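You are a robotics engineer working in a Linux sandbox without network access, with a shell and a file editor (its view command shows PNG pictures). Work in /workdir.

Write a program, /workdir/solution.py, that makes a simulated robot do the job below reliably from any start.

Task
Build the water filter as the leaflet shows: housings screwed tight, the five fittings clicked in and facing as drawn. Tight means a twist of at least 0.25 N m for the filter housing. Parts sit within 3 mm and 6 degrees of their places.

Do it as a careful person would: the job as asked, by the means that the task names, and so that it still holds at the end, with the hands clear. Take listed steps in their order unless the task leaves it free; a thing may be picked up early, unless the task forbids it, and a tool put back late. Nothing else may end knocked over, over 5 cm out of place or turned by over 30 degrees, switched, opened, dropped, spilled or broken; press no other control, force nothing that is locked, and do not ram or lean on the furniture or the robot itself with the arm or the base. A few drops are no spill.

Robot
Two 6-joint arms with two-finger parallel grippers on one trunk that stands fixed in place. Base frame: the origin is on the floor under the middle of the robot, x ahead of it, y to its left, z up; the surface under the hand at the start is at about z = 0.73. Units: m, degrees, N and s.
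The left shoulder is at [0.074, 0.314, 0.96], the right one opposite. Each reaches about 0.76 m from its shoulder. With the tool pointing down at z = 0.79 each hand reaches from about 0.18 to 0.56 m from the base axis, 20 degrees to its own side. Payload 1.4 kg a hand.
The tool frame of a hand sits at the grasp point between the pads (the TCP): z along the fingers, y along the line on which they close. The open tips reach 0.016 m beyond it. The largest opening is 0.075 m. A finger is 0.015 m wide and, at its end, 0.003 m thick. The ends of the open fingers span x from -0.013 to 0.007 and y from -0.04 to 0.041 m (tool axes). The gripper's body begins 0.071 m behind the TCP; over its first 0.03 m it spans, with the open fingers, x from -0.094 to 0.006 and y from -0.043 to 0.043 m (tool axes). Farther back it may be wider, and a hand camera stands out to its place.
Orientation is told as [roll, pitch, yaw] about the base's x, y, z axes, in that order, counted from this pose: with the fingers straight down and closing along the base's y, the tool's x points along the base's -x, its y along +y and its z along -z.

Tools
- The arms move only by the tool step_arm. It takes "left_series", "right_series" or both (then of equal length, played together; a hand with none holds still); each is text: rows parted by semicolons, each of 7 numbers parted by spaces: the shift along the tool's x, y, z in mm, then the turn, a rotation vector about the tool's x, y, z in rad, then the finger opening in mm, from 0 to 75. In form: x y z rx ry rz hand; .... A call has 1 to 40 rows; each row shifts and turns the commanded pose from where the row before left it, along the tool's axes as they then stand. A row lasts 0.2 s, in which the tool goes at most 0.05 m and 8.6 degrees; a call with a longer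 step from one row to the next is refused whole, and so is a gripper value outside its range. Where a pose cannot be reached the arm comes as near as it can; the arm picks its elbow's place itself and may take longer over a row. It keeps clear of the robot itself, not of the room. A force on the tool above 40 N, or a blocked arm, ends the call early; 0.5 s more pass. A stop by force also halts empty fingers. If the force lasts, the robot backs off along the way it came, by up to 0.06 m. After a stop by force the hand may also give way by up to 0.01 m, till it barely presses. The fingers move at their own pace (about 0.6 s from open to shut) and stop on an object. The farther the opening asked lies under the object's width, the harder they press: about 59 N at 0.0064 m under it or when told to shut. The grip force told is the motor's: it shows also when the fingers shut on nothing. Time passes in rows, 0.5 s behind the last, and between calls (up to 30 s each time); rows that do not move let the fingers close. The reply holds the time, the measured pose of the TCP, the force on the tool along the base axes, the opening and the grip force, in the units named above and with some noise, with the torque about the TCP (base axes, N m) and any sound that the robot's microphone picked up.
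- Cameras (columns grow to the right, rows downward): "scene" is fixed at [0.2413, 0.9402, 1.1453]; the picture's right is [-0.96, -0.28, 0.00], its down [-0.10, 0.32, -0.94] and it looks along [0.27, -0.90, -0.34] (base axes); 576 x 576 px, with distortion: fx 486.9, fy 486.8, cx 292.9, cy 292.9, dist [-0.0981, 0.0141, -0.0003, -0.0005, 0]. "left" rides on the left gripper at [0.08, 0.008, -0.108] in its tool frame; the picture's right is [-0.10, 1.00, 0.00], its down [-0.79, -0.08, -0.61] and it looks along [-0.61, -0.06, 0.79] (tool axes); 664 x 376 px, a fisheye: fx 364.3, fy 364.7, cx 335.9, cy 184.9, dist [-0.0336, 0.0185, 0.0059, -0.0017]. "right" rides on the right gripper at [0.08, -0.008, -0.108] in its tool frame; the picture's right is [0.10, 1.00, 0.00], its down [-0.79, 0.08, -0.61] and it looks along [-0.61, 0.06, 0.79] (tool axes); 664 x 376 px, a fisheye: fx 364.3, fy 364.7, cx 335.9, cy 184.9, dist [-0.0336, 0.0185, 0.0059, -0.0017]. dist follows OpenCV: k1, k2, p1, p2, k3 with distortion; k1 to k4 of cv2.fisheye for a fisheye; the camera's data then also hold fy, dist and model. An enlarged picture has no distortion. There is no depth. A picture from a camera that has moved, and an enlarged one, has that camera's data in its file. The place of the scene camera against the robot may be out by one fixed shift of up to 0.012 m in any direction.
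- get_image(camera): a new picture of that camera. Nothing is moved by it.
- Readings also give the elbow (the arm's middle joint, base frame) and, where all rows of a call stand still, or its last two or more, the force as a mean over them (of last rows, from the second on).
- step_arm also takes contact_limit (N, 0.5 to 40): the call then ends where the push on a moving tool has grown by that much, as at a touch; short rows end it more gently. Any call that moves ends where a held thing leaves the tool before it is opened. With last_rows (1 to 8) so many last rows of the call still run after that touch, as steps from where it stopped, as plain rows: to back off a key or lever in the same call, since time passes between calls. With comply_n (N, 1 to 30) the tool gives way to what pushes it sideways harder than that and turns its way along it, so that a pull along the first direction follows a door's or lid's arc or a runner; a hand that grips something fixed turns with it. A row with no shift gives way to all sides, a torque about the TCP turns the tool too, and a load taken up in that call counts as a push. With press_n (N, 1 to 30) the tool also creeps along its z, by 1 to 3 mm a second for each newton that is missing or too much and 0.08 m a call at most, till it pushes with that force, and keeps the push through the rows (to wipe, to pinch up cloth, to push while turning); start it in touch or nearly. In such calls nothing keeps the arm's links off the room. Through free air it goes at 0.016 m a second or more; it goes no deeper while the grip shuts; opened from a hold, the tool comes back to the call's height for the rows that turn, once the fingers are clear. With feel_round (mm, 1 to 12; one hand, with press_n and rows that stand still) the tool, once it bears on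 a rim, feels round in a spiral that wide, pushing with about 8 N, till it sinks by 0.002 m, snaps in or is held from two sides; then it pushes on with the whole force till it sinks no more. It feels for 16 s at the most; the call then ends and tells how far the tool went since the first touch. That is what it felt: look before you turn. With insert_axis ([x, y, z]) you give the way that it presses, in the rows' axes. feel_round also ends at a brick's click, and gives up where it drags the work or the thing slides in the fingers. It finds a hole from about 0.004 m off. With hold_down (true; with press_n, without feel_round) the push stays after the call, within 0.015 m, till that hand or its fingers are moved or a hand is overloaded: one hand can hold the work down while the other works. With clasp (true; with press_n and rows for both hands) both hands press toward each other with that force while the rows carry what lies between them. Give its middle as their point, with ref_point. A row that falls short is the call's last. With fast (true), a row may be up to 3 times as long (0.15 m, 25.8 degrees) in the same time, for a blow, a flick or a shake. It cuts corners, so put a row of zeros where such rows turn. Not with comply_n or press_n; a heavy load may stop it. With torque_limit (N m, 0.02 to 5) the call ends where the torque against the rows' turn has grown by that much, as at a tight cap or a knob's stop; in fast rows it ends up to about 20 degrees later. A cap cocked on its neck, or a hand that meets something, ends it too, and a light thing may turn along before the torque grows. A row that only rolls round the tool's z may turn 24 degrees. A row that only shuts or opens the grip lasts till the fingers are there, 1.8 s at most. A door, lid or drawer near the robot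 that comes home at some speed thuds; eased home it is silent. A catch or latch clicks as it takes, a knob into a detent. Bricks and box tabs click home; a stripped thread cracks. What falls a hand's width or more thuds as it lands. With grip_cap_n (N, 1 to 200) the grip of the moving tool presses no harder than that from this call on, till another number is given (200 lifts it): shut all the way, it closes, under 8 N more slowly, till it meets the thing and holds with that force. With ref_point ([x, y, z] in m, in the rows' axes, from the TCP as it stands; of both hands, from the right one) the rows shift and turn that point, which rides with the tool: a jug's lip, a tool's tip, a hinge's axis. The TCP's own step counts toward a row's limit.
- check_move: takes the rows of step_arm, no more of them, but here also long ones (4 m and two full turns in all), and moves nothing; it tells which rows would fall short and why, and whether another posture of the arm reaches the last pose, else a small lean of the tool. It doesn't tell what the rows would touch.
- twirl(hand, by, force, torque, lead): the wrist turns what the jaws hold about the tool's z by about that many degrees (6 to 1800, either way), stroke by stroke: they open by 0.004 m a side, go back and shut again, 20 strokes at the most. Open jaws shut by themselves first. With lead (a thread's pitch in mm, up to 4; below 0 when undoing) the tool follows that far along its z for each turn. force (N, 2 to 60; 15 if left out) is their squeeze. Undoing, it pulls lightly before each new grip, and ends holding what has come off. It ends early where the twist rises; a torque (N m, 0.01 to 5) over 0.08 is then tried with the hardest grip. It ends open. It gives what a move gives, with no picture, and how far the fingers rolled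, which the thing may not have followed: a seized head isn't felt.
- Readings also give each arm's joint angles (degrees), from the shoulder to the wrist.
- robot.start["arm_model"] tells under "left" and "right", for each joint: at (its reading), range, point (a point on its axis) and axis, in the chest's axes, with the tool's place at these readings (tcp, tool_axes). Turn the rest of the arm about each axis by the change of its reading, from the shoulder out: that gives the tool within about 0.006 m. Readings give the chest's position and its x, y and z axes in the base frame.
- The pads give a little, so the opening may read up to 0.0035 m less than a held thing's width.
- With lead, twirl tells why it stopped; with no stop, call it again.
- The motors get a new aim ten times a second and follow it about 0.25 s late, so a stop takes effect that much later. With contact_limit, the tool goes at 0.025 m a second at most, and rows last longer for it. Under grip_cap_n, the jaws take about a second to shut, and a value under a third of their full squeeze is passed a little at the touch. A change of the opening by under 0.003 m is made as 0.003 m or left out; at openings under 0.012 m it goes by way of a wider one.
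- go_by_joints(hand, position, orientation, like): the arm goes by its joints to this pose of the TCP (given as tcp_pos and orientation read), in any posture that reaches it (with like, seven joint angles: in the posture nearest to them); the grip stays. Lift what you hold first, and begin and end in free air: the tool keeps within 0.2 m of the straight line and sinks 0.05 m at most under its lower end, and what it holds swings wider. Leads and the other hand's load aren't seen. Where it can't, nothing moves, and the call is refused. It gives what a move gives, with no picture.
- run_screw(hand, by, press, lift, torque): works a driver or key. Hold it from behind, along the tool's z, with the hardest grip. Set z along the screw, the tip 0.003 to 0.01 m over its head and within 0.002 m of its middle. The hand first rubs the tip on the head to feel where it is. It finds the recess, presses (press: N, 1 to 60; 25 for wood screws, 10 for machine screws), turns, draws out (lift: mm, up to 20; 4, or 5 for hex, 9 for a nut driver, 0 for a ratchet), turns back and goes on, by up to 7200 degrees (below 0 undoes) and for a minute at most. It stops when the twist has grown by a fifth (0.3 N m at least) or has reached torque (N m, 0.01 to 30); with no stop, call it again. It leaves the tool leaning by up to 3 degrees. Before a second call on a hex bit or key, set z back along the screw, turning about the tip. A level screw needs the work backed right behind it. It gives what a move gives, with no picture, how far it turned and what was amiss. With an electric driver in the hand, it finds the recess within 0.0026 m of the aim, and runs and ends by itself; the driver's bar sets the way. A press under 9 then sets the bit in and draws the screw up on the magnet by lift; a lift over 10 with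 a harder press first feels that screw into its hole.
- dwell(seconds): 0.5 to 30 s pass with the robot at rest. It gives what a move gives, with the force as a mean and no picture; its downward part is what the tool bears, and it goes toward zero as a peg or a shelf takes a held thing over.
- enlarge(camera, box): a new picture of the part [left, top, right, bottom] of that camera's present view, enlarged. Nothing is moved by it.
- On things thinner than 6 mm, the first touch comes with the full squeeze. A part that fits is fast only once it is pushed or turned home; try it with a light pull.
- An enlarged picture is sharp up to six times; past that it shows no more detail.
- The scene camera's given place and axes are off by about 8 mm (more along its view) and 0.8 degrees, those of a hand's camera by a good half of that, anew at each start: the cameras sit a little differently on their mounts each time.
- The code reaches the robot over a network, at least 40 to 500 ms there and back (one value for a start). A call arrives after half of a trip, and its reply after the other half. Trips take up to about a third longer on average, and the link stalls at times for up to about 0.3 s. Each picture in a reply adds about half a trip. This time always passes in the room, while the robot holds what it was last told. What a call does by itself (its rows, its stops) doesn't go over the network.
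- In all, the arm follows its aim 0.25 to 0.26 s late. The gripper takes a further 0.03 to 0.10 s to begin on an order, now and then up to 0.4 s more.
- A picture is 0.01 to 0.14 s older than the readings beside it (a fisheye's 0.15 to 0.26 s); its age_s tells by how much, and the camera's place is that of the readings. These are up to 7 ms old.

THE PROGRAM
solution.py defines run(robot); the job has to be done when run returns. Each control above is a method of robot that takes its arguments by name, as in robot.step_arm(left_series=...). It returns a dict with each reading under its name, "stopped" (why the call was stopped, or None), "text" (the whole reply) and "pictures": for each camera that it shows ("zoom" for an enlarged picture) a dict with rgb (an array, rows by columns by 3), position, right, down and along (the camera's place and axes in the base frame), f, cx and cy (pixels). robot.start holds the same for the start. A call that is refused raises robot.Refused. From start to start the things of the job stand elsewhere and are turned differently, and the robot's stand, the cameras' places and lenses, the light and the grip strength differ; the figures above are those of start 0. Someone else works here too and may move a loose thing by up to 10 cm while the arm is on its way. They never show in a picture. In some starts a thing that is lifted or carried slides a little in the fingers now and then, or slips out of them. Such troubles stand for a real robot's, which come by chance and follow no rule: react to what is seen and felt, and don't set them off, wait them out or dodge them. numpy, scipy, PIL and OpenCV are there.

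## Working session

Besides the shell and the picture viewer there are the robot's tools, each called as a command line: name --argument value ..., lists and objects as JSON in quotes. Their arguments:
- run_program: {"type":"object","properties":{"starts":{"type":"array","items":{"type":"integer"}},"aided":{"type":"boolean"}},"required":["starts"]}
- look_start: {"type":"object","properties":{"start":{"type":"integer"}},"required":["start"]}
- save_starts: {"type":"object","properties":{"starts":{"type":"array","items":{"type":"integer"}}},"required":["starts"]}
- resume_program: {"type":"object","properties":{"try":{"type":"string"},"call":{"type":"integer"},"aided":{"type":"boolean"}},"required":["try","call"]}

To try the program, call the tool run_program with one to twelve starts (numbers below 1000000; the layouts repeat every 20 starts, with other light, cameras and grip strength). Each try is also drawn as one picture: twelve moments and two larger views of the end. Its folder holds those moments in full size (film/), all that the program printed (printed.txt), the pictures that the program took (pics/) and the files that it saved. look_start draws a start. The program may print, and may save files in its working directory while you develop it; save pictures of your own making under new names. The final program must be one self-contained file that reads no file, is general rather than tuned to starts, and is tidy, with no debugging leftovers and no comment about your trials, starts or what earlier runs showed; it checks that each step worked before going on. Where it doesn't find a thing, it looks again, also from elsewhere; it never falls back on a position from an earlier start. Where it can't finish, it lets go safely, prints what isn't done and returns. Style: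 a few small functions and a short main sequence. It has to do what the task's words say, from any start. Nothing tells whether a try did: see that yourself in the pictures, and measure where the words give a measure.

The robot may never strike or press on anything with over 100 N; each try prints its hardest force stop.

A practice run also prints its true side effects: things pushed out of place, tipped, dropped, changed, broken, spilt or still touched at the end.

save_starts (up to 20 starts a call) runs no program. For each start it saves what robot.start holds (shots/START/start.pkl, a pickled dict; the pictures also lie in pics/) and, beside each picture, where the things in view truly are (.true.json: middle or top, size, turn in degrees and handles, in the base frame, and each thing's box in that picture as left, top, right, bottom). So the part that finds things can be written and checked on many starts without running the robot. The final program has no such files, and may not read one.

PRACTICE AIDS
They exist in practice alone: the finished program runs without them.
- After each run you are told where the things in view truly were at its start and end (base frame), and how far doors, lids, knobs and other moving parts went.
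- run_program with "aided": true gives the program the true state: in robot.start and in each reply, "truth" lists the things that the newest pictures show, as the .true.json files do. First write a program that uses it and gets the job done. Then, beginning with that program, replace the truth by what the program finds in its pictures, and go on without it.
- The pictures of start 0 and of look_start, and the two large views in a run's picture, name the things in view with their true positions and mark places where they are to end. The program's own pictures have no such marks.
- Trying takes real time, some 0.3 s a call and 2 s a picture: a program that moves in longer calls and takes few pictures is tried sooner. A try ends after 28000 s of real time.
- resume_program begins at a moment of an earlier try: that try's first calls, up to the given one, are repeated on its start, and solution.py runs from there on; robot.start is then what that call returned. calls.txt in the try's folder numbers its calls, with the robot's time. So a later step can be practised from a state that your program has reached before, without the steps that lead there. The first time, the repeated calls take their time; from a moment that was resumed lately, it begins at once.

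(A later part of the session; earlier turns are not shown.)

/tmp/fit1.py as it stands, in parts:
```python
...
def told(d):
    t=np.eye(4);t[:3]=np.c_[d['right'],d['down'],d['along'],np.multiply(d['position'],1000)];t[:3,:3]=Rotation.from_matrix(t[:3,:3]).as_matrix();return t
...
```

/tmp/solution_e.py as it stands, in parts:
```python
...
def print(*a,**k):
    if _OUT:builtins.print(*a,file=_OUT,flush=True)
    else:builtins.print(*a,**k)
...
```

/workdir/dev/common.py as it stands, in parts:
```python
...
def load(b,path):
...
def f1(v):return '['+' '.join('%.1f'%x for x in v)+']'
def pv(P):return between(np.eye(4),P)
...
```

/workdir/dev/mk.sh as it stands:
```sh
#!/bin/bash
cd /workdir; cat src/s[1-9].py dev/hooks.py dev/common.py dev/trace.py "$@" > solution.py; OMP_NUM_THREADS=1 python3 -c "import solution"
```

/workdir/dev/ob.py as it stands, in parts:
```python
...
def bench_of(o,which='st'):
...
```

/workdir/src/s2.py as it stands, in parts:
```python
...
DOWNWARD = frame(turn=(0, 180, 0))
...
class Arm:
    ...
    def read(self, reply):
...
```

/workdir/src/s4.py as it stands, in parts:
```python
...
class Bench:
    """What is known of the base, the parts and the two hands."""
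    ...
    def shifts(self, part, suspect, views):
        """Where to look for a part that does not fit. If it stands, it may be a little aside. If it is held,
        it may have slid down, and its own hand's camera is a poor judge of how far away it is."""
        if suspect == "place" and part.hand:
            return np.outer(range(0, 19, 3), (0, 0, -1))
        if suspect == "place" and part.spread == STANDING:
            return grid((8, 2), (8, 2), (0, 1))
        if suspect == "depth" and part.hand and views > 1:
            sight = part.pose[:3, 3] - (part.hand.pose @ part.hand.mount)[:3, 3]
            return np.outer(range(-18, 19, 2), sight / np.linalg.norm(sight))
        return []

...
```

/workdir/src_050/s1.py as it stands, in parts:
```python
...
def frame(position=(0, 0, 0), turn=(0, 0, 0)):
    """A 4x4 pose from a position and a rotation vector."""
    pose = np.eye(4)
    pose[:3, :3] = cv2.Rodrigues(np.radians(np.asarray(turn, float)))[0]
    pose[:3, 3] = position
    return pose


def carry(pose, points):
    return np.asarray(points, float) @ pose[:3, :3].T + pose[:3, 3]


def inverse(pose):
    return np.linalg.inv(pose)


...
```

```bash
cd /workdir && export OMP_NUM_THREADS=1 && cat > /tmp/a.py <<'E'
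exec(open('/workdir/dev/ob.py').read())
for d,a,b in(('052_start49',689,694),('052_start56',697,702)):
  for e in pickle.load(open('runs/%s/log.pkl'%d,'rb')):
    if a<=e['n']<=b:
        r=e['r'];print(e['n'],e['call'],r.get('clock'),list(r)[:3],r.get('left_tcp_pos'),r.get('left_orientation'),r.get('left_joint angles'))
        if e['n'] in(690,698):print(e['args'])
  obs=[o for o in pickle.load(open('runs/%s/obs.pkl'%d,'rb')) if o['parts'][:1]==['brace']]
  print(obs[-1]['data'])
# how far the camera place told with the picture is from that of the last reading
import collections
for d in sorted(glob.glob('runs/05[02]*')):
  L={e['n']:e for e in pickle.load(open(d+'/log.pkl','rb'))};out=[]
  for o in pickle.load(open(d+'/obs.pkl','rb')):
    for name,data in zip(o['arms'],o['data']):
        n=o['st']['n']
        while name+'_tcp_pos' not in L[n]['r'] or L[n]['call']=='get_image' or (name+'_series' not in L[n]['args'] and L[n]['args'].get('hand')!=name):n-=1
        r=L[n]['r'];told = frame(np.multiply(r[f"{name}_tcp_pos"], 1000))
        told[:3, :3] = Rotation.from_euler("xyz", r[f"{name}_orientation"], degrees=True).as_matrix();told=told@DOWNWARD
        out.append((name,o['tag'],(o['parts'] or[''])[0],carry(inverse(told),np.array(data['position'])*1000)))
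  for name in('left','right'):
    v=np.array([x[3] for x in out if x[0]==name]);m=np.median(v,0)
    print(d[-11:],name,'sd',np.median(np.abs(v-m),0).round(2),[(x[1],x[2],round(np.linalg.norm(x[3]-m),1)) for x in out if x[0]==name and np.linalg.norm(x[3]-m)>1.5])
E
python3 /tmp/a.py
```

```text
689 step_arm 1759.7 ['stopped', 'clock', 'left_tcp_pos'] [0.578, 0.0945, 0.9133] [3.6, -43.6, -91.1] [13.5, 64.9, 0.0, 24.4, 74.5, 48.8, -70.0]
690 step_arm 1762.9 ['stopped', 'clock', 'left_tcp_pos'] [0.5687, 0.126, 0.9523] [4.9, -44.2, -92.3] [10.2, 60.4, 0.0, 24.2, 81.2, 47.4, -74.5]
{'left_series': '0.8000 1.2000 -0.5000 -0.0051 -0.0018 0.0017 42.0000;-3.1000 -0.1000 -3.3000 0.0008 0.0003 -0.0007 42.0000;-2.9000 -1.1000 -3.5000 0.0001 0.0000 -0.0002 42.0000;-6.4000 0.8000 -16.4000 -0.0148 -0.0124 0.0157 42.0000;0.4000 -1.2000 -7.3000 0.0003 -0.0003 -0.0002 42.0000;0.5000 -1.2000 -7.3000 0.0003 -0.0003 -0.0001 42.0000;0.6000 -1.4000 -7.3000 0.0004 -0.0004 -0.0002 42.0000;0.6000 -1.5000 -7.2000 0.0003 -0.0003 -0.0001 42.0000;0.6000 -1.6000 -7.2000 0.0004 -0.0003 -0.0002 42.0000;-0.0000 0.0000 0.0000 -0.0000 -0.0000 0.0000 42.0000;-0.0000 0.0000 0.0000 -0.0000 -0.0000 0.0000 42.0000;4.3000 -0.8000 6.4000 0.0096 0.0093 -0.0100 42.0000'}
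691 get_image None ['stopped', 'taken', 'truth'] None None None
692 step_arm 1765.5 ['stopped', 'clock', 'left_tcp_pos'] [0.5701, 0.1247, 0.9514] [5.0, -44.3, -92.4] [10.3, 61.6, 0.0, 22.1, 82.1, 47.4, -74.5]
693 step_arm 1767.2 ['stopped', 'clock', 'left_tcp_pos'] [0.5714, 0.1249, 0.9531] [5.3, -44.3, -92.5] [10.2, 63.0, 0.0, 19.0, 83.5, 47.4, -74.4]
694 step_arm 1768.8 ['stopped', 'clock', 'left_tcp_pos'] [0.5724, 0.1252, 0.9535] [5.5, -44.4, -92.6] [10.2, 63.6, 0.0, 17.5, 84.2, 47.4, -74.4]
[{'position': array([0.57, 0.26, 0.97]), 'right': array([ 0.99, -0.05,  0.12]), 'down': array([-0.12, -0.14,  0.98]), 'along': array([-0.03, -0.99, -0.14]), 'f': 364.3, 'cx': 335.9, 'cy': 184.9, 'fy': 364.7, 'dist': array([-0.03,  0.02,  0.01, -0.  ]), 'model': 'fisheye', 'age_s': 0.256}]
697 step_arm 1766.4 ['stopped', 'clock', 'left_tcp_pos'] [0.5768, 0.0972, 0.9182] [10.0, -47.4, -101.4] [12.0, 60.6, 0.0, 33.3, 70.9, 43.7, -78.4]
698 step_arm 1769.6 ['stopped', 'clock', 'left_tcp_pos'] [0.5714, 0.1272, 0.9654] [12.7, -48.0, -103.3] [8.7, 59.5, 0.0, 24.7, 82.1, 42.2, -83.0]
{'left_series': '0.9000 -0.8000 0.9000 0.0006 -0.0000 0.0005 42.0000;-3.4000 0.2000 -3.1000 0.0006 0.0001 -0.0007 42.0000;-3.6000 0.3000 -3.3000 0.0001 0.0000 -0.0000 42.0000;0.6000 0.4000 -9.5000 -0.0042 -0.0070 0.0018 42.0000;-0.7000 -0.6000 -7.4000 -0.0009 -0.0009 -0.0003 42.0000;-0.6000 -0.7000 -7.3000 -0.0008 -0.0009 -0.0002 42.0000;-0.5000 -0.9000 -7.4000 -0.0009 -0.0010 -0.0003 42.0000;-0.4000 -1.6000 -7.2000 -0.0009 -0.0009 -0.0003 42.0000;-7.6000 -0.6000 -13.5000 -0.0135 -0.0023 0.0139 42.0000;0.0000 -0.0000 -0.0000 -0.0000 -0.0000 -0.0000 42.0000;0.0000 -0.0000 -0.0000 -0.0000 -0.0000 -0.0000 42.0000;3.6000 -1.1000 6.3000 0.0101 0.0068 -0.0090 42.0000'}
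699 get_image None ['stopped', 'taken', 'truth'] None None None
700 step_arm 1771.5 ['stopped', 'clock', 'left_tcp_pos'] [0.57, 0.1272, 0.9624] [11.8, -48.0, -102.8] [8.7, 59.5, 0.0, 25.2, 82.1, 42.2, -83.0]
701 step_arm 1779.0 ['stopped', 'clock', 'left_tcp_pos'] [0.5699, 0.1273, 0.9637] [12.2, -48.0, -103.0] [8.7, 58.7, 0.0, 26.5, 81.4, 42.2, -83.0]
702 step_arm 1784.4 ['stopped', 'clock', 'left_tcp_pos'] [0.3812, -0.1042, 0.815] [0.4, -41.1, -56.8] [50.7, 38.3, 0.0, 99.8, 0.9, 86.4, -4.6]
[{'position': array([0.59, 0.26, 0.97]), 'right': array([ 0.97, -0.13,  0.21]), 'down': array([-0.22, -0.05,  0.97]), 'along': array([-0.12, -0.99, -0.07]), 'f': 364.3, 'cx': 335.9, 'cy': 184.9, 'fy': 364.7, 'dist': array([-0.03,  0.02,  0.01, -0.  ]), 'model': 'fisheye', 'age_s': 0.178}]
050_start32 left sd [0.18 0.18 0.13] [('enter', 'housing 3', np.float64(1.9))]
050_start32 right sd [0.2  0.25 0.15] []
050_start33 left sd [0.16 0.13 0.14] []
050_start33 right sd [0.29 0.22 0.2 ] []
050_start34 left sd [0.19 0.21 0.13] [('enter', 'housing 2', np.float64(1.7))]
050_start34 right sd [0.2  0.2  0.16] []
050_start35 left sd [0.18 0.12 0.13] []
050_start35 right sd [0.15 0.27 0.24] []
050_start36 left sd [0.13 0.22 0.13] [('enter', 'housing 2', np.float64(1.7)), ('enter', 'housing 1', np.float64(1.7)), ('bring', 'brace', np.float64(7.7))]
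050_start36 right sd [0.17 0.31 0.19] []
050_start37 left sd [0.21 0.17 0.15] []
050_start37 right sd [0.25 0.3  0.18] []
050_start38 left sd [0.18 0.16 0.16] [('enter', 'cap 3', np.float64(1.7))]
050_start38 right sd [0.17 0.29 0.18] [('bring', 'housing 2', np.float64(1.5)), ('leave', 'elbow', np.float64(1.5))]
050_start39 left sd [0.14 0.17 0.15] []
050_start39 right sd [0.23 0.28 0.24] []
050_start40 left sd [0.21 0.11 0.13] []
050_start40 right sd [0.19 0.17 0.12] [('take', 'housing 3', np.float64(1.7))]
050_start41 left sd [0.19 0.13 0.11] []
050_start41 right sd [0.17 0.21 0.13] []
050_start42 left sd [0.18 0.13 0.15] [('enter', 'housing 1', np.float64(1.6)), ('enter', 'drain', np.float64(1.6))]
050_start42 right sd [0.2  0.23 0.25] []
050_start43 left sd [0.17 0.17 0.15] []
050_start43 right sd [0.21 0.25 0.18] [('tighten', 'housing 3', np.float64(1.6)), ('bring', 'elbow', np.float64(2.0))]
052_start44 left sd [0.2  0.13 0.13] []
052_start44 right sd [0.19 0.23 0.14] []
052_start45 left sd [0.22 0.16 0.14] [('bring', 'housing 2', np.float64(1.8)), ('enter', 'housing 2', np.float64(2.1))]
052_start45 right sd [0.2  0.37 0.21] []
052_start46 left sd [0.18 0.14 0.12] []
052_start46 right sd [0.26 0.19 0.21] []
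052_start47 left sd [0.17 0.19 0.13] []
052_start47 right sd [0.16 0.27 0.24] []
052_start48 left sd [0.19 0.14 0.14] []
052_start48 right sd [0.21 0.3  0.17] [('bring', 'housing 3', np.float64(1.5)), ('enter', 'housing 3', np.float64(1.7))]
052_start49 left sd [0.2  0.17 0.19] [('bring', 'resin cartridge', np.float64(2.1)), ('bring', 'brace', np.float64(3.9)), ('enter', 'brace', np.float64(1.7)), ('leave', 'brace', np.float64(3.3))]
052_start49 right sd [0.21 0.31 0.25] []
052_start50 left sd [0.2  0.19 0.11] []
052_start50 right sd [0.27 0.19 0.31] []
052_start51 left sd [0.18 0.17 0.17] []
052_start51 right sd [0.27 0.21 0.19] []
052_start55 left sd [0.16 0.19 0.14] []
052_start55 right sd [0.24 0.2  0.23] [('bring', 'housing 3', np.float64(1.5)), ('tighten', 'housing 3', np.float64(1.5)), ('bring', 'housing 2', np.float64(1.6)), ('leave', 'tap', np.float64(1.7))]
052_start56 left sd [0.18 0.16 0.12] [('bring', 'resin cartridge', np.float64(1.6)), ('leave', 'brace', np.float64(3.1)), ('enter', 'gauge', np.float64(1.7))]
052_start56 right sd [0.21 0.19 0.15] []
052_start60 left sd [0.21 0.24 0.12] [('enter', 'housing 1', np.float64(1.6)), ('enter', 'housing 1', np.float64(2.0)), ('enter', 'housing 1', np.float64(1.9)), ('enter', 'housing 1', np.float64(2.0)), ('enter', 'housing 1', np.float64(2.0)), ('enter', 'housing 1', np.float64(2.0))]
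052_start60 right sd [0.13 0.21 0.23] []
052_start62 left sd [0.13 0.16 0.14] []
052_start62 right sd [0.16 0.36 0.17] []
```

```bash
cd /workdir && export OMP_NUM_THREADS=1 && sed -i 's/range(0, 19, 3)/range(0, 46, 3)/' src/s4.py && dev/mk.sh && cat > /tmp/a.py <<'E'
exec(open('/workdir/dev/ob.py').read())
m=Bench.match
def match(b,arms,pics,parts,*a):
    met=m(b,arms,pics,parts,*a);print('    ',met.round(0).tolist(),f1(pv(parts[1].pose)));return met
Bench.match=match
for d,n in(('052_start44',182),('051_start40',902),('044_start2',547),('045_start20',296),('045_start30',166),('050_start33',870)):
  for o in pickle.load(open('runs/%s/obs.pkl'%d,'rb')):
    if o['st']['n']==n:
        b,P,arms=bench_of(o);ps=[P[k] for k in o['parts']];print(d,o['tag'],o['parts'],f1(pv(ps[0].pose)));S._obs(b,arms,ps);print('  ->',f1(pv(ps[0].pose)),ps[0].share)
E
python3 /tmp/a.py; grep -H " take " runs/03[5-9]*/out.txt runs/04*/out.txt runs/05*/out.txt | awk '{for(i=1;i<=NF;i++) if($i ~ /^d\[/){a=$i;b=$(i+1);c=$(i+2);sub(/d\[/,"",a);sub(/\]/,"",c); m=sqrt(a*a+b*b+c*c); if(m>8) print; break}}' | cut -c1-200; cat runs/03[5-9]*/out.txt runs/04*/out.txt runs/05*/out.txt | grep -c " take "
```

```text
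052_start44 take ['resin cartridge'] [57.7 209.8 2.0 0.2 0.9 0.0]
     [[113.0, 128.0], [42.0, 106.0]] [56.4 209.6 3.6 -0.0 0.7 0.1]
     [[113.0, 128.0], [63.0, 79.0]] [59.4 209.1 -24.7 -0.5 -1.4 0.1]
  -> [59.4 209.1 -24.7 -0.5 -1.4 0.1] 0.8027812895069528
051_start40 take ['tap'] [-53.5 -230.0 25.4 0.5 0.7 -0.8]
     [[116.0, 116.0], [29.0, 60.0]] [-50.4 -232.5 23.7 0.4 0.0 -1.6]
     [[116.0, 116.0], [32.0, 50.0]] [-52.6 -234.4 -18.3 -2.0 -1.0 -2.7]
     [[114.0, 116.0], [29.0, 60.0]] [-50.2 -232.6 23.4 0.5 0.0 -1.5]
  -> [-52.6 -234.4 -18.3 -2.0 -1.0 -2.7] 0.6299447114401605
044_start2 enter ['tap'] [-45.3 -119.2 23.2 0.0 -0.2 0.4]
     [[312.0, 341.0], [34.0, 46.0], [505.0, 587.0], [33.0, 56.0]] [-45.5 -120.0 23.1 0.3 0.9 -1.8]
     [[303.0, 333.0], [22.0, 32.0], [498.0, 581.0], [17.0, 21.0]] [-43.1 -122.0 -24.4 -1.5 -1.0 -1.2]
  -> [-45.5 -120.0 23.1 0.3 0.9 -1.8] 0.6503507888540797
045_start20 take ['housing 2'] [55.5 -378.2 -1.3 0.0 2.5 0.0]
     [[0.0, 0.0], [32.0, 51.0]] [49.1 -378.9 -4.7 0.1 3.1 0.0]
     [[0.0, 0.0], [32.0, 51.0]] [49.1 -378.9 -4.7 0.1 3.1 0.0]
  -> [49.1 -378.9 -4.7 0.1 3.1 0.0] 0.6228819671197483
045_start30 take ['carbon cartridge'] [57.0 369.9 1.1 -0.3 1.5 0.1]
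     [[0.0, 0.0], [42.0, 103.0]] [52.9 368.6 0.4 -1.0 4.1 0.0]
     [[0.0, 0.0], [58.0, 86.0]] [55.4 369.3 -8.7 0.2 0.2 0.1]
  -> [55.4 369.3 -8.7 0.2 0.2 0.1] 0.6744457409568256
050_start33 bring ['elbow'] [-48.0 121.3 37.7 -0.1 0.3 -16.6]
     [[64.0, 64.0], [28.0, 38.0], [257.0, 270.0], [17.0, 68.0]] [-47.8 121.5 38.5 -1.1 0.3 -16.1]
     [[64.0, 64.0], [24.0, 36.0], [254.0, 268.0], [37.0, 49.0]] [-51.9 113.0 42.3 -0.7 0.5 -17.2]
  -> [-51.9 113.0 42.3 -0.7 0.5 -17.2] 0.7182219043429967
runs/039_start4/out.txt: 701 take b1.00 [0.2 0.8 0.0] valve 0.87 d[4.4 0.8 8.3] at[-142.8 -254.9 18.7 1.9 -3.0 0.0]  w36.9
runs/045_start20/out.txt: 297 take b0.00 [0.0 0.0 -0.0] housing 2 0.87 d[5.3 -0.2 -11.7] at[42.6 -378.5 -1.6 -0.2 4.1 0.0] T56,-378,65/-90.0/2 w52.8
runs/045_start30/out.txt: 167 take b0.00 [0.0 -0.0 -0.0] carbon ca 0.67 d[7.4 -0.1 6.6] at[55.4 369.3 -8.7 0.2 0.2 0.1] T56,367,42/-89.0/1 w33.2
runs/051_start40/out.txt: 903 take b1.00 [0.6 -1.8 -0.3] tap 0.63 d[34.4 -2.2 26.5] at[-52.6 -234.4 -18.3 -2.0 -1.0 -2.7]  w10.9
850
```

```bash
cd /workdir && for k in cartridge cap brace; do echo $k sink:; for d in runs/05[02]*; do awk -v k=$k '/^STEP/{on=($2~k)} on&&/~.*sink/{s=$0; sub(/.*\[/,"",s); sub(/\].*/,"",s); split(s,a," "); z=a[3]-3} on&&/push/{z=$6} on&&/ leave /{printf "%.1f\n", z}' $d/out.txt; done | sort -n | awk '{a[NR]=$1} END{print NR, a[1],a[int(NR/2)],a[NR-4],a[NR-3],a[NR-2],a[NR-1],a[NR]}'; done; for k in drain valve gauge elbow tap; do for d in runs/05[02]*; do awk -v k=start_fitting_$k '/^STEP/{if(on)print z; on=($2==k)} on&&/push/{z=$6}' $d/out.txt; done | sort -n | tr '\n' ' '; echo $k; done; grep -h " enter " runs/05[02]*/out.txt | grep -v put_back | sed 's/.*\] \([a-z]*\) .* at\[\([^ ]*\) \([^ ]*\) \([^ ]*\) .*/\1 \4/' | sort -k1,1 -k2,2n | awk '{a[$1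]=a[$1]" "$2; l[$1]=$2} END{for(k in a) print k, substr(a[k],1,90), "...", l[k]}'
```

```text
cartridge sink:
72 -0.4 1.5 2.0 2.1 2.2 2.3 14.0
cap sink:
69 -0.2 0.7 1.2 1.2 1.3 1.8 2.3
brace sink:
22 -7.9 -0.2 0.2 0.3 0.3 1.5 1.7
-1.2 -1.1 -0.9 -0.9 -0.7 -0.6 -0.5 -0.5 -0.4 -0.4 -0.4 -0.3 -0.3 -0.3 -0.2 0.0 0.2 0.3 0.9 1.6 2.3 drain
-0.7 -0.4 -0.3 -0.3 -0.2 0.1 0.4 0.6 0.8 0.9 1.1 1.1 1.4 1.4 1.4 1.5 1.9 1.9 2.6 2.8 valve
-1.4 -1.2 -1.2 -1.0 -0.8 -0.8 -0.6 -0.6 -0.6 -0.5 -0.3 -0.2 -0.1 0.0 0.0 1.0 1.1 1.1 1.2 1.3 gauge
-1.3 -0.7 -0.5 -0.5 -0.2 0.0 0.2 0.2 0.3 0.3 0.4 0.5 0.7 0.7 0.8 1.9 2.4 2.4 2.7 4.9 elbow
0.0 0.1 0.5 0.6 0.7 0.7 0.9 0.9 0.9 1.0 1.0 1.1 1.1 1.1 1.2 1.5 1.6 1.8 1.9 2.2 tap
sediment  29.3 29.3 29.6 29.8 30.0 30.2 30.3 30.3 30.4 30.5 30.8 30.8 30.8 30.9 31.1 31.2 31.4 31.4 ... 32.9
gauge  17.6 19.1 19.1 19.3 19.4 19.4 19.6 19.7 19.7 19.9 20.0 20.1 20.1 20.2 20.2 20.5 20.6 20.6 ... 22.6
drain  18.4 18.8 19.4 19.7 20.1 20.1 20.2 20.3 20.4 20.5 20.6 20.6 20.6 20.7 20.8 21.1 21.2 21.2 ... 25.3
cap  103.7 103.8 105.2 105.8 106.0 106.0 106.2 106.7 106.8 106.9 106.9 106.9 106.9 106.9 106.9 ... 113.3
brace  136.5 136.7 138.3 138.6 138.7 139.0 139.9 140.0 140.1 140.2 140.6 140.9 141.1 141.2 142.5 ... 152.5
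tap  18.9 19.0 19.1 19.1 19.3 19.3 19.6 19.7 19.7 19.8 20.0 20.0 20.0 20.3 20.4 20.5 20.5 20.6 ... 22.5
resin  18.3 25.3 26.6 26.8 27.0 27.1 27.4 27.7 27.8 28.1 28.4 28.6 28.8 29.1 29.2 29.3 29.5 29.6 ... 35.7
carbon  26.2 26.8 27.9 28.4 28.4 28.5 28.7 29.3 29.3 29.5 29.5 29.5 29.5 29.6 29.6 29.6 29.7 30.0 ... 32.4
elbow  14.7 15.0 15.6 16.7 17.0 17.2 17.6 18.4 18.7 18.9 19.3 19.5 19.7 19.9 20.3 20.3 20.9 21.6 ... 25.5
valve  5.5 6.6 7.1 7.3 7.4 7.6 7.6 7.7 7.8 18.9 19.0 19.5 19.7 19.9 19.9 20.1 20.3 20.6 20.6 20. ... 26.2
housing  13.1 13.6 13.7 13.9 14.0 14.1 14.4 17.1 18.1 18.4 18.7 19.0 19.3 19.4 19.5 19.7 19.8 19.8 ... 24.2
```

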